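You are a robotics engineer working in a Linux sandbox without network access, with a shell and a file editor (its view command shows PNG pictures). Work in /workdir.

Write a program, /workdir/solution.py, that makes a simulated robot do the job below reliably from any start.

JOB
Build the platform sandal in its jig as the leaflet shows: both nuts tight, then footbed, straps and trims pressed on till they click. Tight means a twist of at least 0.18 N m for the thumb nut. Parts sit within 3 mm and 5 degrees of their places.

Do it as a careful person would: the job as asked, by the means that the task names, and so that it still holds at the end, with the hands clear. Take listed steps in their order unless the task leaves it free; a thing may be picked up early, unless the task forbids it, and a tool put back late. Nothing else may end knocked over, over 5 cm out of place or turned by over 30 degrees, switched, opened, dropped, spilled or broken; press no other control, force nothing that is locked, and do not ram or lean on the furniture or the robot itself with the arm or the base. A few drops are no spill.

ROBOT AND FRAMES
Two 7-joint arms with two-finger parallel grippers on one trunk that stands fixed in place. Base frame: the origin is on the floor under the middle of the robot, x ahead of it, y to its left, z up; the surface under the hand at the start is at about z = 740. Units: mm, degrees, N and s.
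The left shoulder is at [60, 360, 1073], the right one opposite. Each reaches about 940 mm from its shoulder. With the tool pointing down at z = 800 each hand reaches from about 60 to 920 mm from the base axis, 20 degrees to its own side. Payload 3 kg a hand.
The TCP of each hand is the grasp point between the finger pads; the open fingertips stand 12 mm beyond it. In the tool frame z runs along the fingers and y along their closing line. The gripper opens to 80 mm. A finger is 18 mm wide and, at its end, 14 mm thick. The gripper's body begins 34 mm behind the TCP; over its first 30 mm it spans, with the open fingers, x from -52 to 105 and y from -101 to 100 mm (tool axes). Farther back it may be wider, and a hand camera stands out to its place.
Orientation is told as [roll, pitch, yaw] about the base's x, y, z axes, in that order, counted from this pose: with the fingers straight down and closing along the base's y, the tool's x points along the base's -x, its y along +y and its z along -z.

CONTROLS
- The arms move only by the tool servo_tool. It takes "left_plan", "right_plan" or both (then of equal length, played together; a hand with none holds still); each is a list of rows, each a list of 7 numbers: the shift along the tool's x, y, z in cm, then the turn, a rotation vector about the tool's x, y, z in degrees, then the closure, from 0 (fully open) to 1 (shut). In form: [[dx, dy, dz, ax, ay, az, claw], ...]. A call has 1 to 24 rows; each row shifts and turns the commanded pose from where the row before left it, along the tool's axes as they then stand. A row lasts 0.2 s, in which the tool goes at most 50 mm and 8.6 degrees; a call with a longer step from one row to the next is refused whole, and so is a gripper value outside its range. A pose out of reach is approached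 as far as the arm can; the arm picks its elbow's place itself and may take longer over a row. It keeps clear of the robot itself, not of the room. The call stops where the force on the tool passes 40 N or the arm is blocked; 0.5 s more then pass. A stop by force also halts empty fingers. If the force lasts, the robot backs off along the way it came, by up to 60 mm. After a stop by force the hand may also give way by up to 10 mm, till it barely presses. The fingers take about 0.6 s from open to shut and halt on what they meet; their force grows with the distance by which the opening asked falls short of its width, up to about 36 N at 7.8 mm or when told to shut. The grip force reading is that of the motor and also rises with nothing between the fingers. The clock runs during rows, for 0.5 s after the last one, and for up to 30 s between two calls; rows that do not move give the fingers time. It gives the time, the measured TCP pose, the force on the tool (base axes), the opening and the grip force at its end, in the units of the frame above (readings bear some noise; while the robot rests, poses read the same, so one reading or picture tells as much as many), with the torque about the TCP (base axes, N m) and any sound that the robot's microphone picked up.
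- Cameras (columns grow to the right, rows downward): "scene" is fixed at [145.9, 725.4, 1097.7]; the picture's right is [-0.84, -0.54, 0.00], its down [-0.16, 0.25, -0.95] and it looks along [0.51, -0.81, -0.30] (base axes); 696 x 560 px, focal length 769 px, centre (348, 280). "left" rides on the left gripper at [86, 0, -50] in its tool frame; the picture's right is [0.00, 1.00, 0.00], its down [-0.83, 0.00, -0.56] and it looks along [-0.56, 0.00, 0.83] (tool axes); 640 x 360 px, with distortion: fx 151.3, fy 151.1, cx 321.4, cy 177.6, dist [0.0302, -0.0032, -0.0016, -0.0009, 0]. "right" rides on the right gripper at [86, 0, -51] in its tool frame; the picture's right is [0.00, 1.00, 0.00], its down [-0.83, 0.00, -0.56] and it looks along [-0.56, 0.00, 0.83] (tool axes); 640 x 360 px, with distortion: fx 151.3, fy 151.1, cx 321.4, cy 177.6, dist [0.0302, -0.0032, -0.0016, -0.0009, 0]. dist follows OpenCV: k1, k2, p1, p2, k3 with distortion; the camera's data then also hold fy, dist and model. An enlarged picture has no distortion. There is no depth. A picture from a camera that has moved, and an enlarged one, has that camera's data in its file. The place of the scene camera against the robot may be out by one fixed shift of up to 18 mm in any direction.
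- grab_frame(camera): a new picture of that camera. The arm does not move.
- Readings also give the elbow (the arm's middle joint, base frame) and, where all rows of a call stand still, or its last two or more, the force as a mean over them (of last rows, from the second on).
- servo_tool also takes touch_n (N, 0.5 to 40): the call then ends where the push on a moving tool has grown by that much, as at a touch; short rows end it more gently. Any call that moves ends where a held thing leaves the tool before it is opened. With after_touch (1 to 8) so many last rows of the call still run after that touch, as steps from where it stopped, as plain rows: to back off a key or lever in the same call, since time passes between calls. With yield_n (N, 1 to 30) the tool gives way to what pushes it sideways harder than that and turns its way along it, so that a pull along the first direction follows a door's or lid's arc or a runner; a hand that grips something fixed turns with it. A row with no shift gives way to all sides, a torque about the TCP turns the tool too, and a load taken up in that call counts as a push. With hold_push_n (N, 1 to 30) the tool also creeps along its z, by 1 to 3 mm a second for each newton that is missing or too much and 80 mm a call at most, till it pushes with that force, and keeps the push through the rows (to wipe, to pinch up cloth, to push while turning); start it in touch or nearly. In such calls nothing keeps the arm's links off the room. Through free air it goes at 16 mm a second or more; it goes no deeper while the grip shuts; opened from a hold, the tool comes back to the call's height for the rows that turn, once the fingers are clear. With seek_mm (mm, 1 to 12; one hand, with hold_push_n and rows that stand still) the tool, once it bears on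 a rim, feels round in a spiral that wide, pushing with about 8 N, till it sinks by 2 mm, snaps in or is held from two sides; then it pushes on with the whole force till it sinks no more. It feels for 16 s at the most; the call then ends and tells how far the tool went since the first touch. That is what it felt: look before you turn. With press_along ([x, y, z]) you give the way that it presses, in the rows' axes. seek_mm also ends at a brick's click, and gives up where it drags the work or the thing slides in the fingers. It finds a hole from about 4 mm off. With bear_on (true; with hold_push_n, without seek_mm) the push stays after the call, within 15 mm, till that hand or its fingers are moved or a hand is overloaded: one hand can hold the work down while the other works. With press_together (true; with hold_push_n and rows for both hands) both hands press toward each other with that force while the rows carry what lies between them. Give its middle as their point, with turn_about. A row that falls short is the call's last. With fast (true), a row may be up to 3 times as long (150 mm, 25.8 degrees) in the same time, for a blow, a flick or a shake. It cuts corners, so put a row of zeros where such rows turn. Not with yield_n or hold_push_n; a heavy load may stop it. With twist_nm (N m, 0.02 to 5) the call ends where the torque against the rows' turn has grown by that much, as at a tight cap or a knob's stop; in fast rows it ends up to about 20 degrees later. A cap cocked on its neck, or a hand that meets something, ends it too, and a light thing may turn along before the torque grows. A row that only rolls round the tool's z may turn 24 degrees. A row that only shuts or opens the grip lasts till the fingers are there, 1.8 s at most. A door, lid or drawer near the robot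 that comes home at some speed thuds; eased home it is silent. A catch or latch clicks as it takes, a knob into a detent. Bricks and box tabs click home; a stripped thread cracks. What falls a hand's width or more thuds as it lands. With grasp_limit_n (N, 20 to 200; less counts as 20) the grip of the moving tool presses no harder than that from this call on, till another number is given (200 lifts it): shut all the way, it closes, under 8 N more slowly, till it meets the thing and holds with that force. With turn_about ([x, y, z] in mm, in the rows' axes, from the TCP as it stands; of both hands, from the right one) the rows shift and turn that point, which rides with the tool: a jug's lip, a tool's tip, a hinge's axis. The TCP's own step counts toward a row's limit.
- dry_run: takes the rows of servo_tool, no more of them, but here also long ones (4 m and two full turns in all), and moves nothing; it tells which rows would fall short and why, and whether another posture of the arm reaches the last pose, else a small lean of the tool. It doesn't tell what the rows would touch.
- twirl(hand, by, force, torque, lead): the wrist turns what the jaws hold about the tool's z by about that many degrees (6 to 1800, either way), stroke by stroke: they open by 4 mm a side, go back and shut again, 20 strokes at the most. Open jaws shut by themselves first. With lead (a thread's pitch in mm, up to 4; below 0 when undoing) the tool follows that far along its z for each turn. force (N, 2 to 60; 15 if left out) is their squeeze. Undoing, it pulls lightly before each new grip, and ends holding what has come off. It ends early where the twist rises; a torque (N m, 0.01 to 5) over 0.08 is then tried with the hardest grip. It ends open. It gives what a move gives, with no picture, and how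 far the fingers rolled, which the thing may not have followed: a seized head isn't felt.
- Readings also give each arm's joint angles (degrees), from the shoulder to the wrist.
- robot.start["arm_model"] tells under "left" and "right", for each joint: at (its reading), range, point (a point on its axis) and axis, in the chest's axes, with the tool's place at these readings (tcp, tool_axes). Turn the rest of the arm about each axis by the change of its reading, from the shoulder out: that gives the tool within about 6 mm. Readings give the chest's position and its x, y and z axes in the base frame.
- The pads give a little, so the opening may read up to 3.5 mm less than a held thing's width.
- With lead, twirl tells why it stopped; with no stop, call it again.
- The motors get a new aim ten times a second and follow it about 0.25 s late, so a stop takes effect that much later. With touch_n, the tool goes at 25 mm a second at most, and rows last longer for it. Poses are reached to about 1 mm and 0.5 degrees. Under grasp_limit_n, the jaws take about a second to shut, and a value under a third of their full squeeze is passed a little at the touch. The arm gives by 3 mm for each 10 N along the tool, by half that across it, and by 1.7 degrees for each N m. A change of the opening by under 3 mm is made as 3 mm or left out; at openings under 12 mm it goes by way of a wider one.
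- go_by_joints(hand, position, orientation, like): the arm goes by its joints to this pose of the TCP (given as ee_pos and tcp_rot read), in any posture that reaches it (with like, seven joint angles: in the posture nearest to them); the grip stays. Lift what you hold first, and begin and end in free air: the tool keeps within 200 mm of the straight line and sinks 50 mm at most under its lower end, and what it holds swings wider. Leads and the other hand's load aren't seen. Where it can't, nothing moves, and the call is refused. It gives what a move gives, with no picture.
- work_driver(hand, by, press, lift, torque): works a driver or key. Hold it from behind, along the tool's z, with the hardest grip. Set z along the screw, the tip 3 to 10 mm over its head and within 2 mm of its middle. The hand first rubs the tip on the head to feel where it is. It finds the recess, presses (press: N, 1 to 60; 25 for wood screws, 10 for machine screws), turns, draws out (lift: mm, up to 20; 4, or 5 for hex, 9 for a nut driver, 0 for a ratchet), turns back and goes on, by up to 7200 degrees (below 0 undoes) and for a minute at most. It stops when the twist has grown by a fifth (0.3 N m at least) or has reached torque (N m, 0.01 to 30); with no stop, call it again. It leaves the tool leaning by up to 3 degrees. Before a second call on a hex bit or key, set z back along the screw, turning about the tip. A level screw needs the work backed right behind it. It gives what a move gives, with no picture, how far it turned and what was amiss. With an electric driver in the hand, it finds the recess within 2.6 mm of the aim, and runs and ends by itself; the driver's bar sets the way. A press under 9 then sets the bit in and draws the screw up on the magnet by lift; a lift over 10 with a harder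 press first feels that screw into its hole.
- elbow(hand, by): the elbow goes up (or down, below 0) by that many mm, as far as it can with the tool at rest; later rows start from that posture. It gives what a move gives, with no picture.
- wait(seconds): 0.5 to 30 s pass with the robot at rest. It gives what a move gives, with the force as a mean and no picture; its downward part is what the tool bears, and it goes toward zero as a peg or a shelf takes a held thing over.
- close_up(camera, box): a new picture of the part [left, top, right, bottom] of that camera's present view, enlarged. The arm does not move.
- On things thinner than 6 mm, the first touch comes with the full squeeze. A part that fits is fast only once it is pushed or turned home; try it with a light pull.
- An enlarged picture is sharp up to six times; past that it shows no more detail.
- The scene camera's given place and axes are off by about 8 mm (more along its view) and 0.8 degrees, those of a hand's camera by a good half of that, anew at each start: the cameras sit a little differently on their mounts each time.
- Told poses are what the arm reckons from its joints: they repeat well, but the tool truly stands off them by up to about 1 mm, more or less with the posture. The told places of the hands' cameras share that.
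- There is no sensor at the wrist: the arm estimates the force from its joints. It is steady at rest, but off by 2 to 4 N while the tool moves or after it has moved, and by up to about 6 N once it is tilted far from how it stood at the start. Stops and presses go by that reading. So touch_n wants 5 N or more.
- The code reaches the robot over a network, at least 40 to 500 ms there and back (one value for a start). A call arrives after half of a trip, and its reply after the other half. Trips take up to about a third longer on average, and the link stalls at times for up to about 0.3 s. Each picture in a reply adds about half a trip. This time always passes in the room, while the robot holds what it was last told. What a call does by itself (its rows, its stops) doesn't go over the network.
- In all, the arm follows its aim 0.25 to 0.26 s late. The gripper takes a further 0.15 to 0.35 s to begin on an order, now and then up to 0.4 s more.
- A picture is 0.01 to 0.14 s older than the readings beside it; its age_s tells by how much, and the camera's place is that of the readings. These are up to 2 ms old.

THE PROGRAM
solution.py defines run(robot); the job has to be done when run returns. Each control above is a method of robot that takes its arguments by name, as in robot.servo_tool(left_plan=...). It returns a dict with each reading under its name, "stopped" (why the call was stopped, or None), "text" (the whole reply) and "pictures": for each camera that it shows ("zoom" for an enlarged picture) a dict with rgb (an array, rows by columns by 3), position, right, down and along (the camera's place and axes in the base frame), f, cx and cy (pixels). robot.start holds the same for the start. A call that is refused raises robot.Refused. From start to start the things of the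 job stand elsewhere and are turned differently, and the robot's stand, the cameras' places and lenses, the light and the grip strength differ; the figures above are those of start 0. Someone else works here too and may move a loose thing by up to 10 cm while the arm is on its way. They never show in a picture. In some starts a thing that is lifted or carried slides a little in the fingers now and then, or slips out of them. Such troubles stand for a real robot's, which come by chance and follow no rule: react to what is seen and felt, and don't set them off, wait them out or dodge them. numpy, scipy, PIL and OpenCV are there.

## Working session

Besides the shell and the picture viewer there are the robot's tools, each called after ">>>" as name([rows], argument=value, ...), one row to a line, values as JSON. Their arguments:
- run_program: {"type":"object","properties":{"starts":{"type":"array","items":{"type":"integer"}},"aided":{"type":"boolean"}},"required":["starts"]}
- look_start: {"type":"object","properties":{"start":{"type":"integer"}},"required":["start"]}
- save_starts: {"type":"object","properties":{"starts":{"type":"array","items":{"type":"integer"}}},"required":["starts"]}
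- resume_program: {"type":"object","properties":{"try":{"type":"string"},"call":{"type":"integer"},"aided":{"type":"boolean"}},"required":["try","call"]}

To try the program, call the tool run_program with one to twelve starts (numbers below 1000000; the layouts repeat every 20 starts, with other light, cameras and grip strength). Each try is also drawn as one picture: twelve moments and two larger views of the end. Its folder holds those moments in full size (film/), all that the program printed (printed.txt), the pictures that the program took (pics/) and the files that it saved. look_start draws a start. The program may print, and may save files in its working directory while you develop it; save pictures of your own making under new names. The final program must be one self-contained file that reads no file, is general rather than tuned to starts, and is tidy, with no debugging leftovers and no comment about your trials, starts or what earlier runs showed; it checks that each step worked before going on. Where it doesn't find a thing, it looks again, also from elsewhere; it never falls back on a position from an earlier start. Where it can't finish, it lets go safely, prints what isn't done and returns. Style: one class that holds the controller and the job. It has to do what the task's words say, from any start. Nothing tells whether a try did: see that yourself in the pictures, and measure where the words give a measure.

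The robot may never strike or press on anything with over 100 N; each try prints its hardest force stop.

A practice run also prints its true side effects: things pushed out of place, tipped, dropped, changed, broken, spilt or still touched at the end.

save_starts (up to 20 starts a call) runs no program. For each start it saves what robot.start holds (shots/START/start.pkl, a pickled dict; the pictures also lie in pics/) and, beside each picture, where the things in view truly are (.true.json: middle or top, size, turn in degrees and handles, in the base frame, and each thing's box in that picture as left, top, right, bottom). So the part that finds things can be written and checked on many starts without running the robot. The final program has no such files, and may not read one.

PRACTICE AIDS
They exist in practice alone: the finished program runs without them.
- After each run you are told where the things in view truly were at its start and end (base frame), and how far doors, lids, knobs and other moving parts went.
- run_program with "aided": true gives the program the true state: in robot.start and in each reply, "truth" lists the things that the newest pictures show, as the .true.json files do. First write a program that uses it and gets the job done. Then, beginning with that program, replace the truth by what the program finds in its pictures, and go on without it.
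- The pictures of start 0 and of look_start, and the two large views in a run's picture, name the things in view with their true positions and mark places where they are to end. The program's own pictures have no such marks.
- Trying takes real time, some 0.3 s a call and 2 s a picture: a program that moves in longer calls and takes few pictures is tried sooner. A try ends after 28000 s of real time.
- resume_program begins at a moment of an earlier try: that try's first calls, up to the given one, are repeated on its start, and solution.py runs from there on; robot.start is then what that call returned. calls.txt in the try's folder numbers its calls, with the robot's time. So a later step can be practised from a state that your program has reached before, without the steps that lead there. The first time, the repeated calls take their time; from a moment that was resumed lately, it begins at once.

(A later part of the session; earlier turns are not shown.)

```bash
cd /workdir; cat src/c_vision.py src/d_find.py src/e_scan.py
```

```text
    # ---- Looking ----

    def viewpoint(self, hand, point, distance, rotation):
        """The tool pose from which the camera sees the point well clear of the fingers."""
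        ray = turn([0, -22, 0]) @ UP
        return frame(point - rotation @ (self.lens[hand][:3, 3] + distance * ray), rotation)

    def shoot(self, hand, points, margin=10.0):
        """An enlarged picture that shows these points with a margin (mm) round them."""
        optics = self.optics[hand]
        local = placed(inverse(self.pose(hand) @ self.lens[hand]), points)
        depth = np.maximum(local[:, 2:], 10.0)
        flat = np.clip(local[:, :2] / depth, -2, 2)
        radial = 1 + np.polyval([optics["dist"][1], optics["dist"][0], 0], (flat ** 2).sum(axis=1))
        pixels = (optics["cx"], optics["cy"]) + optics["f"] * flat * radial[:, None]
        spare = optics["f"] * margin / depth
        low, high = (pixels - spare).min(axis=0), (pixels + spare).max(axis=0)
        size = np.array(optics["rgb"].shape[1::-1])
        finest = max(optics["f"] / (3 * np.median(depth)), 1 / 6)      # three pixels to a mm will do
        half = size / 2 * min(max(*((high - low) / size), finest), 1)
        middle = np.clip((low + high) / 2, half, size - half)
        box = np.round(np.r_[middle - half, middle + half]).astype(int).tolist()
        picture = self.call("close_up", camera=hand, box=box)["pictures"]["zoom"]
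        view = SimpleNamespace(hand=hand, tool=self.pose(hand), f=picture["f"], rgb=np.array(picture["rgb"]),
                               centre=np.array([picture["cx"], picture["cy"]]), blurs={})
        view.free = np.pad(np.ones(np.subtract(view.rgb.shape[:2], 8), np.uint8), 4)
        own = [*hand_boxes(self.gap(hand))[:4], ((-32, -101, -36), (32, 101, -34))]
        self.blank(view, [placed(view.tool, corners(box)) for box in own])
        colours = np.log(view.rgb[::4, ::4][view.free[::4, ::4] > 0] + 12.0)
        colours = colours[colours.sum(axis=1) > np.percentile(colours.sum(axis=1), 30)]
        tint = np.ptp(colours, axis=1)
        view.grey = np.median(colours[tint <= np.percentile(tint, 25)], axis=0)
        return view

    def blank(self, view, solids):
        """Leaves what these solids hide out of the view."""
        view.free &= 1 - cv2.dilate(self.cover(view, solids), np.ones((7, 7), np.uint8))

    def camera(self, view, lens=None):
        """The true pose of the camera that took the view."""
        return view.tool @ (self.lens[view.hand] if lens is None else lens)

    def project(self, view, points, camera=None):
        local = placed(inverse(self.camera(view) if camera is None else camera), points)
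        return view.centre + view.f * local[..., :2] / np.maximum(local[..., 2:], 5.0)

    @staticmethod
    def sample(image, pixels):
        pixels = pixels.astype(np.float32)
        if pixels.ndim == 2:
            return SandalBuilder.sample(image, pixels[:, None])[:, 0]
        return cv2.remap(image, pixels[..., 0], pixels[..., 1], cv2.INTER_LINEAR)

    @staticmethod
    def blurred(view, sigma):
        if sigma not in view.blurs:
            view.blurs[sigma] = cv2.GaussianBlur(view.rgb.astype(np.float32), (0, 0), sigma)
        return view.blurs[sigma]

    def cover(self, view, solids):
        """A mask of the pixels on which convex solids (given by their corners) fall."""
        mask = np.zeros(view.rgb.shape[:2], np.uint8)
        for solid in solids:
            pixels = np.clip(self.project(view, solid), -3000, 3000)
            cv2.fillConvexPoly(mask, cv2.convexHull(np.round(pixels * 8).astype(np.int32)), 1, shift=3)
        return mask

    def shown_edges(self, view, model, pose):
        """The edge samples that should show: their indices, pixels and outward normals."""
        eye = placed(inverse(pose), self.camera(view)[:3, 3]) - model.point
        one, two = ((face * eye).sum(axis=1) > 0 for face in (model.one, model.two))
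        index = np.flatnonzero((one ^ two) | (model.crease & one))
        point = model.point[index]
        pixels, ahead, outside = (self.project(view, placed(pose, point + 0.1 * step)) for step in
                                  (0, model.tangent[index], model.one[index] + model.two[index]))
        normals = unit(ahead - pixels)[:, ::-1] * (1, -1)
        walls = self.project(view, placed(pose, point + 0.1 * model.two[index]))
        outside = np.where(model.crease[index, None], walls, outside)
        normals *= np.where(((outside - pixels) * normals).sum(axis=1) < 0, -1, 1)[:, None]
        keep = self.sample(view.free, pixels) > 0
        if model.skin is not None:
            body = self.cover(view, placed(pose, model.skin))
            keep &= model.crease[index] | (self.sample(body, pixels + 3 * normals) == 0)
        return index[keep], pixels[keep], normals[keep]

    # ---- Fitting a part's edges to pictures ----

    def match(self, view, model, pose, reach):
        """For each shown edge sample, the likeliest edge of the picture within `reach` pixels."""
        index, pixels, normals = self.shown_edges(view, model, pose)
        if len(index) < 10:
            return None
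        fine = reach <= 3
        step = reach / 8
        offsets = np.arange(-11, 12) * step
        image = self.blurred(view, 0.8 if fine else 1.5 if reach < 16 else 3.0)
        line = self.sample(image, pixels[:, None] + offsets[:, None] * normals[:, None])
        if fine:
            strength = np.linalg.norm(line[:, 1:-5] - line[:, 5:-1], axis=2) / (line.mean(axis=(1, 2))[:, None] + 30)
        else:
            line = np.log(line + 12)
            drop = sum(line[:, 3 - k:20 - k] - line[:, 3 + k:20 + k] for k in (1, 2, 3)) / 3
            cue = model.cue[index]
            signed = np.einsum("nsc,nc->ns", drop, cue)
            contrast = np.linalg.norm(drop, axis=2) * 0.4
            strength = np.where(cue.any(axis=1)[:, None], np.maximum(signed, 0) + 0.15 * contrast, contrast)
        best = np.argmax(strength * np.exp(-0.5 * (offsets[3:-3] / reach) ** 2), axis=1)
        rows, inner = np.arange(len(best)), np.clip(best, 1, 15)
        before, peak, after = (strength[rows, inner + k] for k in (-1, 0, 1))
        shift = np.clip(0.5 * (before - after) / np.minimum(before - 2 * peak + after, -1e-6), -1, 1)
        weight = peak ** 2 / (peak ** 2 + (0.04 if fine else 0.08) ** 2) * (best == inner)
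        offset = (inner - 8 + shift) * step
        return SimpleNamespace(view=view, index=index, points=model.point[index], pixels=pixels, normals=normals,
                               found=pixels + offset[:, None] * normals, offset=offset, weight=weight)

    def misfit(self, match, pose, lens=None):
        pixels = self.project(match.view, placed(pose, match.points), self.camera(match.view, lens))
        return ((pixels - match.found) * match.normals).sum(axis=1)

    @staticmethod
    def solve(misfits, weights, start, spread, scale, rounds=3):
        """Robust least squares; `spread` is how far each unknown is expected to be from zero."""
        x = np.array(start, float)
        for _ in range(rounds):
            error = misfits(x)
            slopes = np.column_stack([(misfits(x + step) - error) / 0.01 for step in 0.01 * np.eye(len(x))])
            weight = weights / (1 + (error / scale) ** 2) ** 2 / (3 * scale) ** 2
            x -= np.linalg.solve(slopes.T @ (slopes * weight[:, None]) + np.diag(spread ** -2.0),
                                 slopes.T @ (weight * error) + x / spread ** 2)
        return x

    def fit(self, views, kind, guess, spread, about=None, reaches=NEAR):
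        """Refines a pose; gives it with the share of its edges that the pictures confirm.

        `spread` is the doubt in the guess: shifts and turns along the axes of the frame `about`.
        """
        model = self.shapes[kind]
        if about is None:
            about = frame(placed(guess, model.middle))
        local = inverse(about) @ guess

        def posed(x):
            return about @ frame(x[:3], x[3:]) @ local

        x = np.zeros(6)
        for reach in (*reaches, None):
            matches = [self.match(view, model, posed(x), reach or 3) for view in views]
            matches = [match for match in matches if match]
            if not matches:
                return guess, 0.0
            weights = np.concatenate([match.weight for match in matches])
            if reach:
                x = self.solve(lambda y: np.concatenate([self.misfit(m, posed(y)) for m in matches]),
                               weights, x, np.array(spread, float), reach / 2, rounds=2)
        offsets = np.concatenate([match.offset for match in matches])
        quality = np.mean(weights * np.exp(-(offsets / 1.5) ** 2))
        if kind in STRAPS:      # glitter has edges everywhere, so the outline must also part red from the rest
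            drops = np.concatenate([self.red_drop(match)[~model.crease[match.index]] for match in matches] + [[0]])
            quality = np.sqrt(quality * np.mean(np.clip((drops - 0.15) / 0.3, 0, 1)))
        return posed(x), float(quality)

    def red_drop(self, match):
        """By how much the picture is redder just inside each of the model's edges than just outside."""
        line = match.pixels[:, None] + np.array([[-7], [-2], [2.5]]) * match.normals[:, None]
        red = np.log(self.sample(self.blurred(match.view, 0.8), line) + 12) @ RED
        return red[:, :2].max(axis=1) - red[:, 2]


    # ---- Finding the jig ----

    def find_outsole(self):
        """Looks for the outsole from over the table, and from elsewhere if it isn't there."""
        for (x, y), hand in itertools.product(((600, 180), (750, 100), (450, 350)), SIDES):
            point = np.array([x, y * SIDES[hand], TABLE])
            self.look_from(hand, point, 380, [(-178 * SIDES[hand], lean) for lean in (22, 30, 38)])
            view = self.shoot(hand, point + corners([(-230, -350, 0), (230, 350, 0)]), margin=0)
            for guess in self.guesses([view], "outsole", x + np.array([-220, 220]), point[1] + np.array([-400, 400]), 2):
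                pose, quality = self.fit([view], "outsole", guess, (10, 10, 10, 1, 1, 5))
                if quality > 0.6:
                    return frame([*pose[:2, 3], self.level()], [0, 0, heading(pose[:3, 0])])
        raise Trouble("the outsole was not found")

    def find_jig(self):
        """Finds the outsole in its jig, checks both cameras on it and maps what stands round it."""
        self.board = self.sandal = self.find_outsole()
        seen = {hand: self.calibrate(hand, self.board) for hand in SIDES}
        mean = np.mean(list(seen.values()), axis=0)
        self.board = self.sandal = frame(mean[:3, 3], [0, 0, heading(mean[:3, 0])])
        for hand in SIDES:
            self.bias[hand] = mean[:3, 3] - seen[hand][:3, 3]
            self.aim[hand] = frame(self.bias[hand]) @ self.aim[hand]
        rim = oblong(*BOARD_X, *BOARD_Y)
        solids = [at_height(spaced(np.vstack([rim, rim[:1]]), 4), -2)]
        for (x0, y0, low), (x1, y1, high) in FIXTURES:
            walls = spaced(oblong(x0, x1, y0, y1)[[0, 1, 2, 3, 0]], 6)
            solids += [at_height(walls, z) for z in np.arange(high, low, -12)]
            solids.append(at_height(grid((x0, x1), (y0, y1), 16).reshape(-1, 2), high))
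        slope = spaced(np.array(LEAFLET)[:, 1:], 6)
        solids += [np.insert(slope, 0, x, axis=1) for x in np.linspace(LEAFLET[0][0], LEAFLET[1][0], 60)]
        self.room = placed(self.board, np.vstack(solids))

    def calibrate(self, hand, outsole):
        """Finds how the hand's camera sits on its mount, from views all round the outsole."""
        model, told = self.shapes["outsole"], self.lens[hand]
        spread = np.array([6, 6, 6, 0.5, 0.5, 0.5, 20, 20, 10, 0.2, 0.2, 3])
        x, views = np.zeros(12), []

        def unpack(y):
            return outsole @ frame(y[6:9], y[9:]), told @ frame(y[:3], y[3:6])

        def adjust(matches, scales):
            weights = np.concatenate([match.weight for match in matches])
            for scale in scales:
                x[:] = self.solve(lambda y: np.concatenate([self.misfit(m, *unpack(y)) for m in matches]),
                                  weights, x, spread, scale)
            self.lens[hand] = unpack(x)[1]

        matches = []
        for yaw, lean, sway, distance in CALIBRATION_VIEWS:
            guess = unpack(x)[0]
            point = guess[:3, 3]
            yaw = self.bearing(hand, point) - SIDES[hand] * yaw
            try:
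                self.look_from(hand, point, distance, [(yaw, lean + more, sway) for more in (0, 8, -8, 16)])
            except Trouble:
                continue
            view = self.shoot(hand, placed(guess, model.cloud), margin=20 if len(views) < 3 else 10)
            seen, quality = self.fit([view], "outsole", guess, (12, 12, 12, 1, 1, 3), reaches=FAR)
            if quality > 0.3:
                views.append(view)
                matches.append(self.match(view, model, seen, 3))
                adjust(matches, (30, 8, 2))
        if len(views) < 4:
            raise Trouble(f"the {hand} camera could not be checked on the outsole")
        for reach in (3, 2):
            adjust([self.match(view, model, unpack(x)[0], reach) for view in views], (1,))
        return unpack(x)[0]

    # ---- Finding parts ----

    def overhead(self, views, spots, height):
        """The views as from above, at a height over the spots: log colours, not a number where unseen."""
        pictures = []
        for view in views:
            pixels = self.project(view, spots + height * UP)
            colours = np.log(self.sample(self.blurred(view, 0.8), pixels) + 12) - view.grey
            pictures.append(np.where(self.sample(view.free, pixels)[..., None] > 0, colours, np.nan))
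        return np.array(pictures, np.float32)

    @staticmethod
    def scan(maps, spots, marks, layers, yaws):
        """Slides and turns a template's marks over the maps; gives the best scores with their poses."""
        cell = spots[1, 0, 0] - spots[0, 0, 0]
        pad = int(np.linalg.norm(marks, axis=1).max() / cell) + 2
        rows, columns = maps.shape[1:]
        maps = np.pad(maps.astype(np.float32), ((0, 0), (pad, pad), (pad, pad)))
        best, best_yaw = np.zeros((2, rows, columns))
        for yaw in yaws:
            score = np.zeros((rows, columns), np.float32)
            offsets = np.round(marks @ turn([0, 0, yaw])[:2, :2].T / cell).astype(int) + pad
            for layer, (i, j) in zip(layers(yaw), offsets):
                score += maps[layer, i:i + rows, j:j + columns]
            best_yaw[score > best] = yaw
            best = np.maximum(best, score)
        return best / len(marks), best_yaw

    @staticmethod
    def peaks(score, yaws, spots, count):
        width = int(20 / (spots[1, 0, 0] - spots[0, 0, 0]))
        tops = np.argwhere((score == ndimage.maximum_filter(score, width)) & (score > 0.25))
        tops = sorted(map(tuple, tops), key=lambda top: -score[top])[:count]
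        return [(score[top], frame(spots[top], [0, 0, yaws[top]])) for top in tops]

    def flat_guesses(self, views, kind, spots, count):
        """Likely poses of a flat part, by the edges along its outline and the colour in its middle."""
        model, cell = self.shapes[kind], spots[1, 0, 0] - spots[0, 0, 0]
        pictures = self.overhead(views, spots, model.face)
        slopes = [(np.roll(pictures, -1, axis) - np.roll(pictures, 1, axis)) for axis in (1, 2)]
        along = [np.linalg.norm(np.cos(a) * slopes[0] + np.sin(a) * slopes[1], axis=-1)
                 for a in np.radians(np.arange(0, 180, 22.5))]
        maps = []
        for k in range(8):
            edge = np.maximum(along[k] - along[k - 4], 0)
            edge = np.nansum(edge / (edge + 0.15), axis=0) / np.maximum(np.isfinite(edge).sum(axis=0), 1)
            maps.append((edge + ndimage.maximum_filter(edge, 3)) / 2)
        line = spaced(np.vstack([model.outline, model.outline[:1]]), max(model.size / 16, 2))
        marks, across = (line[1:] + line[:-1]) / 2, heading(np.diff(line, axis=0).T) + 90
        score, yaws = self.scan(np.array(maps), spots, marks, lambda yaw: np.round((across + yaw) / 22.5).astype(int) % 8,
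                                np.arange(0, model.period, min(15, 150 * cell / model.size)))
        colour = np.ma.median(np.ma.masked_invalid(pictures), axis=0).filled(0)
        colour = cv2.GaussianBlur(colour, (0, 0), model.size / 6 / cell)
        for cue, low, high in COLOURS[kind]:
            score *= np.clip((colour @ cue - low) / (high - low), 0, 1)
        return self.peaks(score, yaws, spots, count)

    def strap_guesses(self, views, kind, spots, count):
        """Likely poses of a strap, by what is red in all views at each of several heights."""
        model, step = self.shapes[kind], 8.0
        red = np.array([np.fmin.reduce(self.overhead(views, spots, z) @ RED) for z in np.arange(4, 90, step)])
        red = np.clip((np.nan_to_num(red) - 0.3) / 0.3, 0, 1)
        maps = np.concatenate([(red + ndimage.maximum_filter(red, (1, 3, 3))) / 2, 1 - red])
        line, normal = model.line[::3], model.normal[::3]
        band = np.vstack([line + (w, 0, 0) for w in (-8, 0, 8)])
        beside = np.vstack([line + 9 * normal, line - 9 * normal, line[[0, -1]] - 15 * UP])
        guesses = []
        for tilt, period in STRAP_RESTS:
            rest = self.resting(kind, turn(tilt))
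            marks = placed(rest, np.vstack([band, beside]))
            layers = np.clip(marks[:, 2] // step, 0, len(red) - 1).astype(int)
            layers[len(band):] += len(red)
            score, yaws = self.scan(maps, spots, marks[:, :2], lambda _: layers, np.arange(0, period, 8))
            guesses += [(top, pose @ rest) for top, pose in self.peaks(score, yaws, spots, count) if top > 0.5]
        return guesses

    def guesses(self, views, kind, x, y, count, level=None):
        """The best guesses at poses of such a part in the ranges x and y, on the ground or at the given level."""
        small = kind not in SOLES and kind not in STRAPS
        border = np.array([-1, 1]) * (np.abs(self.shapes[kind].box - self.shapes[kind].middle).max() + 15)
        spots = grid(x + border, y + border, 1.25 if small else 2.5)
        spots = at_height(spots, level or self.ground(spots, 0 if small else 35))
        found = (self.strap_guesses if kind in STRAPS else self.flat_guesses)(views, kind, spots, count)
        middle, half = np.mean([x, y], axis=1), np.ptp([x, y], axis=1) / 2 + 15
        return [pose for _, pose in sorted(found, key=lambda guess: -guess[0])
                if all(abs(placed(pose, self.shapes[kind].middle)[:2] - middle) < half)]

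    def resting(self, kind, rotation):
        """The pose in which a part, so turned, rests on the origin."""
        model = self.shapes[kind]
        return frame(-np.r_[(rotation @ model.middle)[:2], (model.cloud @ rotation[2]).min()], rotation)

    def middle(self, part):
        return placed(part.pose, self.shapes[part.kind].middle)

    def settle(self, views, kind, guess):
        """A loose part as the views show it near the guess: at rest, unless it clearly leans on something."""
        found = []
        for spread, reaches, doubt in (((4, 4, 0.4, 0.1, 0.1, 8), NEAR, 0), ((6, 6, 0.4, 0.1, 0.1, 10), FAR, 0.03),
                                       ((4, 4, 4, 20, 20, 10), FAR, 0.12)):
            pose, quality = self.fit(views, kind, guess, spread, reaches=reaches)
            found.append(SimpleNamespace(kind=kind, pose=pose, quality=quality - doubt))
        return max(found, key=lambda part: part.quality)

    def in_sight(self, view, points):
        return self.sample(view.free, self.project(view, points)).mean()

    def sightings(self, hand, views, kinds, x, y):
        """Scans the views for parts of these kinds, and checks each small guess in a closer picture."""
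        found, doubts = [], [[] for _ in views]
        for kind in dict.fromkeys(kinds):
            for guess in self.guesses(views, kind, x, y, kinds.count(kind) + 2):
                if kind in SOLES or kind in STRAPS:
                    found.append(self.settle(views, kind, guess))
                else:
                    cloud = self.cloud(kind, guess)
                    ranks = [apart(view.tool, guess)[0] - 500 * self.in_sight(view, cloud) for view in views]
                    doubts[np.argmin(ranks)].append((kind, guess))
        for view, guesses in reversed(list(zip(views, doubts))):
            closer = []
            for kind, guess in guesses:
                cloud = self.cloud(kind, guess)
                close = next((close for close in closer if self.in_sight(close, cloud) == 1), None)
                if close is None:
                    if not closer:
                        self.travel(hand, view.tool)
                    close = self.shoot(hand, cloud, margin=35)
                    closer.append(close)
                found.append(self.settle([close], kind, guess))
        return found

    def look_round(self, hand, kinds):
        """Looks the hand's half of the board over; gives all that might be a part of these kinds."""
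        outward = np.sign(self.board[1, 0]) * SIDES[hand]
        views = []
        for x, y in SURVEY_SPOTS[self.surveys % len(SURVEY_SPOTS)]:
            point = placed(self.board, (outward * x, y, 0))
            try:
                self.look_from(hand, point, 330, [(-178 * SIDES[hand], lean) for lean in (22, 30, 10, 38, 0, -10, 46)])
            except Trouble:
                continue
            views.append(self.shoot(hand, point + corners([(-190, -250, 0), (200, 250, 0)]), margin=0))
            self.blank(views[-1], self.sandal_solids())
        ends = placed(self.board, [(-40 * outward, BOARD_Y[0] - 220, 0), (520 * outward, BOARD_Y[1] + 50, 0)])
        return self.sightings(hand, views, kinds, *np.sort(ends, axis=0).T[:2]) if views else []

    def look_over_sandal(self, hand, kinds):
        """Gives all that might be a part of these kinds that has dropped onto the sandal or leans against it."""
        top = max([OUTSOLE] + [step.z + self.shapes[step.kind].face for step in STEPS[:self.done] if step.kind in SOLES])
        point, views, found = placed(self.sandal, (0, 0, top)), [], []
        for sway in (12, -12):
            self.look_from(hand, point, 290, [(-178 * SIDES[hand], lean, sway) for lean in (22, 30, 10, 38, 0)])
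            views.append(self.shoot(hand, self.cloud("outsole", raised(self.sandal, top)), margin=75))
        x, y = point[:2, None] + [(-90, 90), (-170, 170)]
        for kind in dict.fromkeys(kinds):
            for height in (20, 45, STUD_TOP) if kind in SOLES else (top,):
                for guess in self.guesses(views[-1:], kind, x, y, 3, self.level() + height):
                    found.append(self.settle(views, kind, guess))
        fitted = [SimpleNamespace(kind=step.kind, pose=self.seat(step)) for step in STEPS[:self.done]]
        return [part for part in found if not any(self.same_spot(part, other) for other in fitted)]

    def survey(self):
        """Finds the parts that are still to be fitted; while one is in doubt, looks again from elsewhere."""
        found = []
        for _ in SURVEY_SPOTS:
            for hand in SIDES:
                found += self.look_round(hand, [step.kind for step in STEPS[self.done:]])
            self.surveys += 1
            if doubtful := self.choose(found):
                found += self.look_over_sandal(list(SIDES)[self.surveys % 2], doubtful)
            if not self.choose(found):
                return

    def choose(self, found):
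        """Takes the likeliest of the sightings for the loose parts; gives the kinds that are missing or in doubt."""
        missing, self.parts = [step.kind for step in STEPS[self.done:]], []
        for part in sorted(found, key=self.certainty, reverse=True):
            if (part.kind in missing and self.certainty(part) > 0
                    and not any(self.same_spot(part, other) for other in self.parts)):
                self.parts.append(part)
                missing.remove(part.kind)
        return missing + [part.kind for part in self.parts if self.certainty(part) < 0.1]

    @staticmethod
    def certainty(part):
        """By how much a sighting fits better than a mistaken one can."""
        return part.quality - (0.52 if part.kind in STRAPS or part.kind in SOLES else 0.45)

    def same_spot(self, a, b):
        """Whether two sightings claim the same piece of the picture."""
        if (a.kind in SOLES) != (b.kind in SOLES) or (a.kind in STRAPS) != (b.kind in STRAPS):
            return False
        ours, theirs = (self.cloud(part.kind, part.pose)[::3] for part in (a, b))
        nearest = np.linalg.norm(ours[:, None] - theirs, axis=2).min(axis=1)
        return np.mean(nearest < 6) > 0.35

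    def inspect(self, hand, part):
        """Brings a loose part's pose up to date from a close picture."""
        view = self.shoot(hand, self.cloud(part.kind, part.pose), margin=22)
        x, y = self.middle(part)[:2, None] + (-20, 20)
        guesses = self.guesses([view], part.kind, x, y, 1)
        kept, *others = (self.settle([view], part.kind, guess) for guess in [part.pose, *guesses])
        seen = max([kept, *(other for other in others if other.quality > kept.quality + 0.07)], key=lambda p: p.quality)
        if self.certainty(seen) < 0:
            raise Trouble(f"the {part.kind} is not where it was")
        part.pose = seen.pose
```

```bash
cd /workdir; cat src/f_plan.py
```

```text
    # ---- Keeping clear ----

    def level(self):
        return TABLE + BOARD if self.board is None else self.board[2, 3]

    def ground(self, points, overhang=0.0):
        """The height of the board or the table under the points."""
        if self.board is None:
            return np.full(points.shape[:-1], self.level())
        local = (points[..., :2] - self.board[:2, 3]) @ self.board[:2, :2]
        low, high = np.transpose([BOARD_X, BOARD_Y])
        return self.level() - BOARD * (np.maximum(low - local, local - high).max(axis=-1) > overhang)

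    def cloud(self, kind, pose):
        return placed(pose, self.shapes[kind].cloud)

    def seat(self, step, yaw=0):
        return self.sandal @ frame((step.x, 0, step.z), (0, 0, yaw))

    def sandal_solids(self, steps=None):
        """Clouds of the sandal's parts, as it stands or after so many steps."""
        if self.sandal is None:
            return []
        studs = [np.vstack([at_height(ring(4, 8, x), z) for z in np.linspace(OUTSOLE, STUD_TOP, 15)]) for x in STUDS]
        return ([placed(self.sandal, stud) for stud in studs] + [self.cloud("outsole", self.sandal)]
                + [self.cloud(step.kind, self.seat(step)) for step in STEPS[:steps or self.done]])

    def obstacles(self, but=None):
        return np.vstack([self.room, *self.sandal_solids(),
                          *(self.cloud(part.kind, part.pose) for part in self.parts if part is not but)])

    @staticmethod
    def distance(pose, boxes, cloud, most=30.0):
        """How far the cloud's points keep from boxes in the pose's frame, up to `most`."""
        local = placed(inverse(pose), cloud)
        near = (local > boxes[:, 0].min(axis=0) - most) & (local < boxes[:, 1].max(axis=0) + most)
        local = local[near.all(axis=1)].T
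        outside = np.maximum(boxes[:, 0, :, None] - local, local - boxes[:, 1, :, None])
        return outside.max(axis=1).min(initial=most)

    def clearance(self, tool, gap, cloud, load=None):
        """The room round a hand and its load; that over the ground, which is well known, counts more."""
        boxes = hand_boxes(gap)
        x, y, z = placed(inverse(tool), cloud[cloud[:, 2] > self.level() + 30]).T
        wrist = np.hypot(np.maximum(np.hypot(x, y) - WRIST_SWEEP, 0), z + WRIST).min(initial=np.inf)
        room = min(self.distance(tool, boxes, cloud), wrist - WRIST_RADIUS)
        points = placed(tool, boxes[:, CORNERS, (0, 1, 2)].reshape(-1, 3))
        if load:
            room = min(room, self.distance(tool @ load.pose, self.shapes[load.kind].box[None], cloud))
            points = np.vstack([points, self.cloud(load.kind, tool @ load.pose)])
        return min(room, 4 * (points[:, 2] - self.ground(points)).min())

    def effort(self, hand, tool, gap, cloud):
        """How awkward it is to bring the hand to this pose and away again; infinite if it can't be done."""
        if tool[2, 2] > -0.57 or any(arm == hand and all(np.less(apart(tool, pose), (130, 20)))
                                     for arm, pose in self.barred):
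            return np.inf
        strain = max(self.strain(hand, pose) for pose in (tool, backed(tool, 100), raised(tool, 110)))
        room = 12.0
        for pose in (tool, *(backed(tool, d) for d in (15, 35, 65, 100)), *(raised(tool, h) for h in (20, 50, 100))):
            if strain > 1 or room < 1.5:
                return np.inf
            room = min(room, self.clearance(pose, gap, cloud))
        return 10 / max(room, 0.1) + strain ** 4 + slant(tool) / 40

    def travel(self, hand, goal):
        """Goes to the goal over whatever is in the way, and no higher than need be."""
        start, cloud = self.aim[hand], self.obstacles()

        def room(pose):
            return self.clearance(pose, 80 * (1 - self.claw[hand]), cloud, self.load[hand])

        needed = min(15.0, room(start), room(goal)) - 0.5
        for height in min(start[2, 3], goal[2, 3]) + np.arange(0, 300, 25):
            up, over = (raised(pose, max(height - pose[2, 3], 0)) for pose in (start, goal))
            if all(room(pose) > needed for pose in self.through(hand, [over], up, stride=15)):
                break
        self.move(hand, up, over, goal)

    def wound(self, hand):
        """Whether the arm has drifted far from the posture in which its joints have room to all sides."""
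        angles = self.state[f"{hand}_joint angles"]
        return abs(angles[2]) > 50 or abs(angles[4]) > 100

    def park(self, hand):
        spot = frame(self.shoulder[hand] + np.multiply(PARK, (1, SIDES[hand], 1)), DOWN)
        if apart(self.aim[hand], spot)[0] > 10:
            self.travel(hand, spot)
        if self.wound(hand):
            self.call("go_by_joints", hand=hand, position=self.state[f"{hand}_ee_pos"],
                      orientation=self.state[f"{hand}_tcp_rot"], like=UPRIGHT)
            self.aim[hand] = self.pose(hand)

    def make_way(self, hand):
        """Takes the other arm aside, and unwinds this one."""
        for each in SIDES:
            if each != hand or self.wound(hand):
                self.park(each)

    def look_from(self, hand, point, distance, attitudes):
        """Takes the camera to look at a point, in the first of the attitudes that the arm can take."""
        self.make_way(hand)
        for attitude in attitudes:
            pose = self.viewpoint(hand, point, distance, self.attitude(hand, point, *attitude))
            if (self.strain(hand, pose) < 1 and self.clearance(pose, 80, self.obstacles()) > 10
                    and self.can_follow(hand, [pose])):
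                return self.travel(hand, pose)
        raise Trouble(f"the {hand} camera can't get a view")

    # ---- Choosing how to take a part ----

    def holds(self, pose, grips, cloud):
        """The easiest ways for each hand to take a part where it lies."""
        found = []
        for hand in SIDES:
            rated = [SimpleNamespace(hand=hand, grip=grip, cost=self.effort(hand, pose @ grip.pose, grip.gap, cloud))
                     for grip in grips]
            found += best_first(rated)[:12]
        return found

    def plans(self, holds, seats, cloud):
        """The ways, best first, of taking a part with one of the holds and putting it on one of the seats."""
        return best_first([
            SimpleNamespace(hand=hold.hand, grip=hold.grip, seat=seat,
                            cost=hold.cost + self.effort(hold.hand, seat @ hold.grip.pose, hold.grip.gap, cloud))
            for hold in holds for seat in seats])

    def direct_plans(self, part, pose):
        """Ways of taking a part, if it lay so, straight to the next seat for its kind."""
        step = next(step for step in STEPS[self.done:] if step.kind == part.kind)
        seats = [self.seat(step, yaw) for yaw in range(0, 360, self.shapes[step.kind].period)]
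        others = self.obstacles(but=part)
        grips = [grip for grip in self.grips[part.kind] if grip.final]
        return self.plans(self.holds(pose, grips, np.vstack([others, self.cloud(part.kind, pose)])), seats, others)

    def spare_seats(self, part):
        """For each free spot, the nearest on the board first, the poses in which a part could lie there."""
        box = self.shapes[part.kind].box[None]
        tilts = [(0, 90, 0), (0, -90, 0), (0, 0, 0)] if part.kind in STRAPS else [(0, 0, 0)]
        rests = [frame(rotation=(0, 0, yaw)) @ self.resting(part.kind, turn(tilt))
                 for tilt in tilts for yaw in range(0, 360, 90 if part.kind in SOLES else 30)]
        others = self.obstacles(but=part)
        keep_off = [(others[others[:, 2] > self.level()], 40)]
        keep_off += [(self.cloud(sole.kind, sole.pose), 100) for sole in self.parts if sole.kind in SOLES and sole is not part]
        spots = [self.board @ frame((side * x, y, z)) for side in (1, -1) for x, y, z in SPARE_SPOTS]
        for spot in sorted(spots, key=lambda spot: (-round(spot[2, 3]), apart(spot, part.pose)[0])):
            yield [spot @ rest for rest in rests
                   if all(self.distance(spot @ rest, box, cloud, room) >= room for cloud, room in keep_off)]

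    def plans_aside(self, part):
        """Ways of moving a part to a spot from which it can go straight to its seat."""
        others = self.obstacles(but=part)
        holds = self.holds(part.pose, self.grips[part.kind], self.obstacles())
        for spares in self.spare_seats(part) if holds else ():
            plans, found = self.plans(holds, spares, others), []
            for spare in spares:
                ways = [plan for plan in plans if plan.seat is spare][:2]
                onward = ways and self.direct_plans(part, spare)
                for plan in ways if onward else ():
                    plan.cost += onward[0].cost
                    found.append(plan)
            yield from best_first(found)[:4]

    def drag_plans(self, part):
        """Ways of drawing a sole toward the middle of the board."""
        others = self.obstacles(but=part)
        inward = -np.sign((inverse(self.board) @ part.pose)[0, 3]) * self.board[:3, 0]
        holds = self.holds(part.pose, drag_grips(self.shapes[part.kind]), others)
        for length in (90, 60, 30):
            seat = frame(length * inward) @ part.pose
            if self.distance(seat, self.shapes[part.kind].box[None], others[others[:, 2] > self.level()]) > 5:
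                yield from self.plans(holds, [seat], others)[:4]

    def blockers(self, part):
        """The loose parts that stand in the way of a hand that would take this one."""
        grips = self.grips[part.kind] + (drag_grips(self.shapes[part.kind]) if part.kind in SOLES else [])
        for hold in best_first(self.holds(part.pose, grips, np.vstack([self.room, *self.sandal_solids()]))):
            tools = [backed(part.pose @ hold.grip.pose, distance) for distance in (0, 35)]
            for other in [other for other in self.parts if other is not part]:
                if min(self.clearance(tool, hold.grip.gap, self.cloud(other.kind, other.pose)) for tool in tools) < 3:
                    yield other

    def first_sound(self, part, plans):
        """The first of the plans that the arm says it can follow."""
        for plan in itertools.islice(plans, 12):
            self.make_way(plan.hand)
            pick, place = part.pose @ plan.grip.pose, plan.seat @ plan.grip.pose
            if self.can_follow(plan.hand, [backed(pick, 100), pick, raised(pick, 100), raised(place, 110), place]):
                return plan
        return None
```

```bash
cd /workdir; cat src/g_job.py; cat dev/wrap.py
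```

```text
    # ---- Handling parts ----

    def reach_for(self, part, plan):
        """Brings the open hand to the part, looking on the way; gives up if the part lies elsewhere."""
        hand, goal = plan.hand, part.pose @ plan.grip.pose
        self.claw[hand] = 1 - plan.grip.gap / 80
        for distance, go in ((100, self.travel), (45, self.move)):
            go(hand, backed(goal, distance))
            self.inspect(hand, part)
            shift, angle = apart(goal, part.pose @ plan.grip.pose)
            if shift > 7 or angle > 12:
                self.move(hand, backed(goal, 100))
                return False
            goal = part.pose @ plan.grip.pose
        if self.feel(hand, goal, 10) and apart(self.aim[hand], goal)[0] > 3:
            self.move(hand, backed(self.aim[hand], 80))
            raise Trouble(f"the hand met something on its way to the {part.kind}")
        return True

    def take(self, part, plan):
        """Shuts the fingers on the part and lifts it."""
        hand, width = plan.hand, plan.grip.width
        self.set_gap(hand, 0)
        if not 0.75 * width - 4 < self.gap(hand) < width + 4:
            self.let_go(hand, plan.grip.gap)
            raise Trouble(f"the fingers missed the {part.kind}")
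        self.parts = [other for other in self.parts if other is not part]
        self.load[hand] = SimpleNamespace(kind=part.kind, pose=inverse(plan.grip.pose), gap=plan.grip.gap,
                                          width=self.gap(hand), source=self.aim[hand])
        self.move(hand, raised(self.aim[hand], 30), stride=15)
        self.check_load(hand)

    def holding(self, hand):
        return self.load[hand] and self.gap(hand) > self.load[hand].width / 2 - 0.5

    def check_load(self, hand):
        """Sees how the part sits between the fingers."""
        load = self.load[hand]
        view = self.shoot(hand, self.cloud(load.kind, self.pose(hand) @ load.pose), margin=12)
        if not self.holding(hand):
            raise Trouble(f"the {load.kind} has slipped out of the fingers")

        def tried(x=0, z=0, pitch=0):
            guess = view.tool @ frame((x, 0, z), (0, pitch, 0)) @ load.pose
            return self.fit([view], load.kind, guess, (3, 1, 3, 2, 6, 2), about=view.tool)

        pose, quality = tried()
        if quality < 0.76:
            others = itertools.starmap(tried, itertools.product((-6, 0, 6), (0, 6), (-12, 0, 12)))
            pose, quality = max([(pose, quality + 0.05), *others], key=lambda other: other[1])
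        if quality < 0.3:
            raise Trouble(f"the {load.kind} is not in the fingers as it should be")
        load.pose = inverse(view.tool) @ pose

    def let_go(self, hand, gap):
        self.set_gap(hand, gap)
        self.load[hand] = None
        self.move(hand, backed(self.aim[hand], 100), stride=25)

    def set_down(self, hand, goal):
        """Lays the held part on the board, with the tool at the goal or where the part touches."""
        load = self.load[hand]
        self.travel(hand, raised(goal, 40))
        self.feel(hand, raised(goal, -1), 6)
        self.let_go(hand, load.gap)

    def drag(self, part, plan):
        """Draws a sole over the board with the fingertips that rest on it."""
        hand, way = plan.hand, plan.seat[:3, 3] - part.pose[:3, 3]
        self.feel(hand, raised(self.aim[hand], -5), 5)
        start = self.aim[hand]
        self.push(hand, self.between(hand, start, frame(way) @ start, stride=5), 6)
        part.pose = frame(0.85 * (self.aim[hand] - start)[:3, 3] * (1, 1, 0)) @ part.pose
        self.move(hand, raised(self.aim[hand], 100))
        self.inspect(hand, part)

    def shift(self, part):
        """Moves a part to where it is easier to take; tells whether there was a way to try."""
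        if plan := self.first_sound(part, self.plans_aside(part)):
            if self.reach_for(part, plan):
                self.take(part, plan)
                self.set_down(plan.hand, plan.seat @ plan.grip.pose)
                self.parts.append(SimpleNamespace(kind=part.kind, pose=plan.seat))
        elif part.kind in SOLES and (plan := self.first_sound(part, self.drag_plans(part))):
            if self.reach_for(part, plan):
                self.drag(part, plan)
        return bool(plan)

    def fetch(self, kind):
        """Gets a part into a hand so that it can go on its seat, first moving it or its neighbours if need be."""
        for _ in range(8):
            parts = sorted((part for part in self.parts if part.kind == kind),
                           key=lambda part: apart(part.pose, self.sandal)[0])
            if not parts:
                raise Trouble(f"no {kind} was found")
            for part in parts:
                if plan := self.first_sound(part, self.direct_plans(part, part.pose)):
                    if self.reach_for(part, plan):
                        self.take(part, plan)
                        return plan
                    break
            else:
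                if not any(self.shift(part) for part in itertools.chain(parts, self.blockers(parts[0]))):
                    break
        raise Trouble(f"no hand can take the {kind} where it lies")

    def clear_round(self):
        """Moves the parts away that the growing sandal would hem in."""
        for part in [part for part in self.parts if part.kind not in (*SOLES, STEPS[self.done].kind)]:
            its_turn = max(index for index, step in enumerate(STEPS) if step.kind == part.kind)
            grips = [grip for grip in self.grips[part.kind] if grip.final or part.kind in STRAPS]
            cloud = np.vstack([self.room, *self.sandal_solids(its_turn), self.cloud(part.kind, part.pose)])
            if not any(hold.cost < 6 for hold in self.holds(part.pose, grips, cloud)):
                self.shift(part)

    # ---- Fitting parts to the sandal ----

    def sight(self, hand, kind, pose, spread):
        """Fits a part that is on the sandal, near the given pose, to a new picture."""
        view = self.shoot(hand, self.cloud(kind, pose))
        if load := self.load[hand]:
            self.blank(view, [self.cloud(load.kind, view.tool @ load.pose)])
        return self.fit([view], kind, pose, spread)

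    def sight_seat(self, hand, step, seat):
        """Where a seat is, by a look at what bears it."""
        if step.kind in TRIMS:
            expected = raised(self.seat(step), PLATE)
            pose, quality = self.sight(hand, "plate", expected, (2, 2, 0.2, 0.1, 0.1, 0.01))
        else:
            expected = self.seat(self.top_sole(self.done))
            pose, quality = self.sight(hand, self.top_sole(self.done).kind, expected, (2, 2, 1.5, 0.3, 0.3, 1.5))
        seen = pose @ inverse(expected) @ frame(self.seat(step)[:3, 3], seat[:3, :3])
        return frame(seen[:3, 3], [0, 0, heading(seen[:3, 0])]) if quality > 0.4 else seat

    @staticmethod
    def top_sole(steps):
        return [step for step in STEPS[:steps] if step.kind in SOLES][-1]

    def lower(self, hand, step, seat):
        """Lowers the held part into its guide till it bears; where it misses, lifts it and tries beside that.

        It never rubs sideways, which would tip the tall sandal out of its jig.
        """
        load, top = self.load[hand], step.rise
        for count, hop in enumerate(HOPS):
            if count % 8 == 0 and step.kind not in SOLES:
                self.travel(hand, raised(seat @ inverse(load.pose), 100))
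                seat = self.sight_seat(hand, step, seat)
            if count % 8 == 0 or step.kind in (*SOLES, *STRAPS):
                self.travel(hand, raised(seat @ inverse(load.pose), step.rise + 15))
                self.check_load(hand)
            goal = frame(hop) @ seat @ inverse(load.pose)
            if self.clearance(raised(goal, 3), load.width + 4, self.obstacles()) < 0.5:
                raise Trouble(f"the {step.kind} has slid too far in the fingers")
            self.move(hand, raised(goal, step.rise + 7), raised(goal, step.rise + 4), stride=6)
            self.feel(hand, raised(goal, max(step.rise - 12, -2)), 6, stride=4)
            height = self.pose(hand)[2, 3] - goal[2, 3]
            self.note("   hop", count, goal[:3, :3].T @ hop, goal[:3, :3].T @ (self.pose(hand)[:3, 3] - goal[:3, 3] + hop) , round(height, 1), self.clicked)
            if not self.holding(hand):
                raise Trouble(f"the {step.kind} has slipped out of the fingers")
            if height > step.rise + 4 and count > 2:
                break
            top = np.clip(height, top, step.rise + 1.5)
            if self.clicked or height < top - step.sink and (step.fixing != "stack" or self.slide_home(hand, goal)):
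                return
            self.move(hand, raised(goal, step.rise + 7), stride=8)
        raise Trouble(f"the {step.kind} would not go onto its seat")

    def slide_home(self, hand, goal):
        """Slides a layer down the studs; tells whether it got to the goal."""
        self.feel(hand, raised(goal, -2), 14, stride=3)
        return self.pose(hand)[2, 3] - goal[2, 3] < 2.5

    def press(self, hand):
        """Presses down, harder and harder, till there is a click or the fingers slide."""
        start = self.pose(hand)[2, 3]
        for force in (12, 20, 26, 30, 30):
            if not self.clicked and self.pose(hand)[2, 3] > start - 8:
                self.push(hand, [self.aim[hand]] * 8, force)
                self.note("   press", force, self.pose(hand)[2, 3] - start, self.state[f"{hand}_ft_force"], self.state.get("heard"))
        if not self.clicked and self.pose(hand)[2, 3] > start - 8:
            self.play(hand, [raised(self.aim[hand], -1), *[raised(self.aim[hand], -2)] * 8])
        self.ease(hand)

    def sound_hold(self, pose, grips, failing):
        """A plan that brings a hand to one of these grips on a part that stays where it is."""
        cloud = self.obstacles()
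        plan = self.first_sound(SimpleNamespace(pose=pose), self.plans(self.holds(pose, grips, cloud), [pose], cloud))
        if not plan:
            raise Trouble(failing)
        return plan

    def press_on(self, step, pose):
        """Presses a part that sits at this pose down onto its seat with shut fingers."""
        top = (-30 if step.kind in SOLES else 0, 0, self.shapes[step.kind].box[1, 2] + TIP + 4)
        grips = [grip(top, turn([0, 0, yaw])[0], -UP, 0) for yaw in range(0, 360, 30)]
        seat = self.seat(step)
        plan = self.sound_hold(seat, grips, f"no hand can press on the {step.kind}")
        hand, tool = plan.hand, seat @ plan.grip.pose
        self.claw[hand] = 1.0
        self.travel(hand, raised(tool, 30 + pose[2, 3] - seat[2, 3]))
        self.feel(hand, raised(tool, -8), 6 if step.fixing == "click" else 15)
        if step.fixing == "click":
            self.press(hand)
        self.move(hand, raised(tool, 100))
        return hand

    def screw_down(self, hand):
        """Runs the nut between the fingers down its stud and tightens it."""
        self.load[hand] = None
        for _ in range(7):
            stopped = self.call("twirl", hand=hand, by=1800, force=15, torque=0.25, lead=PITCH)["stopped"] or ""
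            self.aim[hand], self.claw[hand] = self.pose(hand), 1 - self.gap(hand) / 80
            self.note("   twirl", stopped, self.pose(hand)[:3, 3])
            if "nothing" in stopped:
                raise Trouble("the nut came off its stud")
            if "twist" in stopped and self.tighten(hand):
                return
        raise Trouble("the nut did not get tight")

    def tighten(self, hand):
        """Turns the nut with the hardest grip, at most till the fingers slip over a corner; tells whether it is tight."""
        point = self.aim[hand][:3, 3]
        self.move(hand, frame(point, self.attitude(hand, point, self.bearing(hand, point) - 45 * SIDES[hand])))
        gap, rest, twists = self.gap(hand), self.state[f"{hand}_ft_torque"][2], [0.0]
        self.set_gap(hand, 0)
        while len(twists) < 20 and twists[-1] < 0.4 and not twists[-1] < max(twists) > TIGHT:
            self.play(hand, [self.aim[hand] @ frame(rotation=(0, 0, 4))])
            twists.append(self.state[f"{hand}_ft_torque"][2] - rest)
        self.note("   twists", np.round(twists, 2).tolist())
        self.set_gap(hand, gap)
        return max(twists) > TIGHT

    def look_at_seat(self, hand, step, turned=0):
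        yaw = self.spelled(hand, self.aim[hand])[5] + turned
        self.look_from(hand, placed(self.seat(step), self.shapes[step.kind].middle), 190,
                       [(yaw + more, lean) for more in (0, 40, -40, 80, -80, 130, -130) for lean in (0, 15, 30)])

    def sits(self, hand, step):
        """Looks whether a part is on its seat, and how the sandal now lies in its jig."""
        middle = frame(self.shapes[step.kind].middle)
        sole = self.top_sole(self.done + 1)
        for turned in (0, 50):
            self.look_at_seat(hand, step, turned)
            pose, quality = self.sight(hand, sole.kind, self.seat(sole), (3, 3, 3, 2, 2, 3))
            if quality > 0.6 and apart(pose, self.seat(sole))[0] < 5 and slant(pose) < 3:
                self.sandal = frame([*pose[:2, 3], self.level()], [0, 0, heading(pose[:3, 0])])
            if sole is not step:
                pose, quality = self.sight(hand, step.kind, self.seat(step), (3, 3, 3, 2, 2, 8))
            if quality > 0.45 and apart(pose @ middle, self.seat(step) @ middle)[0] < 4 and slant(pose) < 5:
                return True
        return False

    def finish(self, hand, step):
        """Checks a part that has been put on, after pressing it home if it has not clicked yet."""
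        if step.fixing == "click" and not self.clicked and (part := self.perched(hand, step)):
            hand = self.press_on(step, part.pose)
        if step.fixing == "click" and not self.clicked:
            raise Trouble(f"the {step.kind} did not click home")
        if not self.sits(hand, step):
            raise Trouble(f"the {step.kind} does not sit as it should")

    def carry_out(self, step):
        if self.done >= 3:
            self.clear_round()
        plan = self.fetch(step.kind)
        hand = self.fitter = plan.hand
        self.clicked = False
        self.lower(hand, step, plan.seat)
        if step.fixing == "screw":
            self.screw_down(hand)
        elif step.fixing == "click":
            self.press(hand)
        if step.kind in TRIMS and not self.clicked:     # it would fall off if it were let go
            raise Trouble(f"the {step.kind} did not click home")
        self.let_go(hand, plan.grip.gap)
        self.finish(hand, step)

    # ---- After a mishap ----

    def free_hands(self):
        """Lays back what a hand still holds, and lifts empty fingers clear."""
        for hand in SIDES:
            if self.holding(hand):
                self.move(hand, raised(self.aim[hand], 50), stride=15)
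                self.set_down(hand, self.load[hand].source)
            elif self.aim[hand][2, 3] < self.level() + 200:
                self.let_go(hand, min(self.gap(hand) + 10, 80))
            self.load[hand] = None
            self.set_gap(hand, 80)

    def perched(self, hand, step):
        """Looks for the step's part on its guide, above its seat or on it; gives it if it is there."""
        self.look_at_seat(hand, step)
        seat, seen = self.seat(step), []
        for height in np.linspace(0, step.rise, int(step.rise / 6) + 2):
            pose, quality = self.sight(hand, step.kind, raised(seat, height), (3, 3, 4, 4, 4, 8))
            x, y, z = pose[:3, 3] - seat[:3, 3]
            if quality > 0.5 and np.hypot(x, y) < 4 and -4 < z < step.rise + 4 and slant(pose) < 10:
                seen.append(SimpleNamespace(kind=step.kind, pose=pose, quality=quality))
        return max(seen, key=lambda part: part.quality, default=None)

    def take_up(self, step):
        """Finishes the step if its part has been left on its guide; tells whether it had."""
        hand = self.fitter
        part = hand and self.perched(hand, step)
        if not part:
            return False
        if step.fixing == "screw":
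            part.pose = raised(self.seat(step), max(part.pose[2, 3] - self.seat(step)[2, 3], 0) + 1)
            grips = [grip for grip in self.grips[step.kind] if grip.final]
            plan = self.sound_hold(part.pose, grips, f"no hand can reach the {step.kind}")
            hand, tool = plan.hand, part.pose @ plan.grip.pose
            self.claw[hand] = 1 - plan.grip.gap / 80
            self.travel(hand, raised(tool, 40))
            self.feel(hand, tool, 8)
            self.set_gap(hand, 0)
            self.screw_down(hand)
            self.let_go(hand, plan.grip.gap)
        elif step.fixing == "stack":
            hand = self.press_on(step, part.pose)
        self.finish(hand, step)
        return True

    def build(self):
        """Takes the steps in their order, with several tries at each."""
        troubles = 0
        while self.done < len(STEPS) and troubles < TRIES:
            try:
                self.attempt(STEPS[self.done], again=troubles > 0)
                self.done, self.fitter, troubles = self.done + 1, None, 0
            except (Trouble, self.robot.Refused) as trouble:
                print(f"Step {self.done + 1}: {trouble}.")
                troubles += 1
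        self.withdraw()

    def attempt(self, step, again):
        if again:
            self.free_hands()
            if self.take_up(step):
                return
        if not len(self.room):
            self.find_jig()
        if again or not self.surveys:
            self.survey()
        self.carry_out(step)

    def withdraw(self):
        """Takes the hands clear and tells what is not done."""
        try:
            if self.done < len(STEPS):
                self.free_hands()
            for hand in SIDES:
                self.park(hand)
        except (Trouble, self.robot.Refused) as trouble:
            print(f"The hands are not parked: {trouble}.")
        missing = ", ".join(step.kind for step in STEPS[self.done:])
        print(f"Not fitted: {missing}." if missing else "The sandal is built.")


# ======== development wrapper (not part of the final program) ========
import sys, pickle, time, base64, zlib, traceback
np.set_printoptions(precision=1, suppress=True, linewidth=200)
class Dev(SandalBuilder):
    def __init__(s, robot):
        s.log = []; s.ncalls = 0; s.t0 = time.time(); s.truth = None; s.tag = ''
        if robot.start['clock'] < 1: super().__init__(robot)
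    def call(s, control, **k):
        r = super().call(control, **k); s.ncalls += 1
        if 'truth' in r: s.truth = r['truth']
        if r.get('heard') or (r.get('stopped') and 'as much as was asked' not in r['stopped'] and 'sank' not in r['stopped'] and control != 'twirl'): s.note('   !', control, r.get('heard') or '', (r.get('stopped') or '')[:150])
        s.log.append(dict(n=s.ncalls, control=control, args=k, reply={a: b for a, b in r.items() if a not in ('pictures', 'truth', 'text')}, text=r.get('text') if control != 'close_up' and (r.get('stopped') or control != 'servo_tool') else None, aim={h: s.aim[h].copy() for h in SIDES}))
        return r
    def shoot(s, hand, points, *a, **k):
        v = super().shoot(hand, points, *a, **k)
        tag = '/'.join(f.name for f in traceback.extract_stack()[:-1] if f.name not in ('run', '<module>', 'main'))[-60:]
        s.log.append(dict(n=s.ncalls, view=dict(hand=hand, tool=v.tool, f=v.f, centre=v.centre, png=cv2.imencode('.png', v.rgb)[1], free=cv2.imencode('.png', v.free)[1]), lens=s.lens[hand].copy(), tag=s.tag or tag, truth=s.truth, gap=s.gap(hand)))
        v.n = s.ncalls
        return v
    def fit(s, views, kind, guess, *a, **k):
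        pose, q = super().fit(views, kind, guess, *a, **k)
        s.log.append(dict(n=s.ncalls, fit=kind, views=[v.n for v in views], guess=guess, pose=pose, q=q))
        return pose, q
    def snapshot(s):
        d = {k: v for k, v in s.__dict__.items() if k not in ('robot', 'state', 'shapes', 'log', 't0', 'grips', 'truth')}
        s.log.append(dict(n=s.ncalls, snapshot=pickle.dumps(d)))
    def dump(s):
        pickle.dump(s.log, open('log.pkl', 'wb')); print('calls', s.ncalls, 'clock', s.state['clock'], 'real', round(time.time() - s.t0), 'cpu', round(time.process_time()))
    def restore(s, robot, blob):
        s.__dict__.update(pickle.loads(zlib.decompress(base64.b64decode(blob))))
        s.robot = robot; s.state = robot.start; s.shapes = kit_shapes()
        s.grips = {kind: (strap_grips if kind in STRAPS else flat_grips)(kind, model) for kind, model in s.shapes.items()}
    def note(s, *a):
        s.log.append(dict(n=s.ncalls, note=' '.join(map(str, a)), clock=s.state['clock']))
        open('notes.txt', 'a').write(f"{s.ncalls} t{s.state['clock']:.0f} " + ' '.join(map(str, a)) + '\n')
    def carry_out(s, step):
        s.snapshot(); super().carry_out(step)
    def survey(s, *a, **k):
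        s.snapshot(); super().survey(*a, **k); s.note('survey', [(p.kind[:3], *np.round(s.middle(p)).astype(int).tolist(), round(p.quality, 2)) for p in s.parts])
    def attempt(s, step, again):
        s.snapshot(); s.note('STEP', s.done, step.kind, 'AGAIN' if again else '')
        try: super().attempt(step, again)
        except Exception as e:
            s.note('TROUBLE', [f.name for f in traceback.extract_tb(sys.exc_info()[2])][-4:], repr(e)); raise
    def take(s, part, plan):
        T = part.pose @ plan.grip.pose
        s.note('take', part.kind, plan.hand, 'w', plan.grip.width, s.spelled(plan.hand, T).round(), f'cost {plan.cost:.1f}'); super().take(part, plan)
    def check_load(s, hand):
        old = s.load[hand].pose
        try: super().check_load(hand)
        finally:
            d = s.load[hand].pose @ inverse(old); s.note('  load', f"q{[e['q'] for e in s.log if 'fit' in e][-1]:.2f}", d[:3, 3], rotvec(d), 'gap', s.gap(hand))
    def inspect(s, hand, part):
        old = part.pose; k = len(s.log)
        try: return super().inspect(hand, part)
        finally: s.note('  inspect', [round(e['q'], 2) for e in s.log[k:] if 'fit' in e], part.pose[:3, 3] - old[:3, 3], rotvec(part.pose @ inverse(old)))
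    def sight(s, hand, kind, pose, *a, **k):
        p, q = super().sight(hand, kind, pose, *a, **k); s.note('  sight', kind, f'q{q:.2f}', p[:3, 3] - pose[:3, 3], rotvec(p @ inverse(pose))); return p, q
    def feel(s, hand, goal, force, *a, **k):
        r = super().feel(hand, goal, force, *a, **k); s.note('  feel', force, r, s.pose(hand)[:3, 3] - goal[:3, 3], s.state[hand + '_ft_force'], s.state.get('heard')); return r
    def set_down(s, hand, seat):
        s.note('set_down', s.spelled(hand, seat).round()); super().set_down(hand, seat)
    def press_on(s, *a):
        s.note('PRESS_ON'); return super().press_on(*a)
    def drag(s, part, plan):
        s.note('drag', part.kind, plan.hand); super().drag(part, plan)
```

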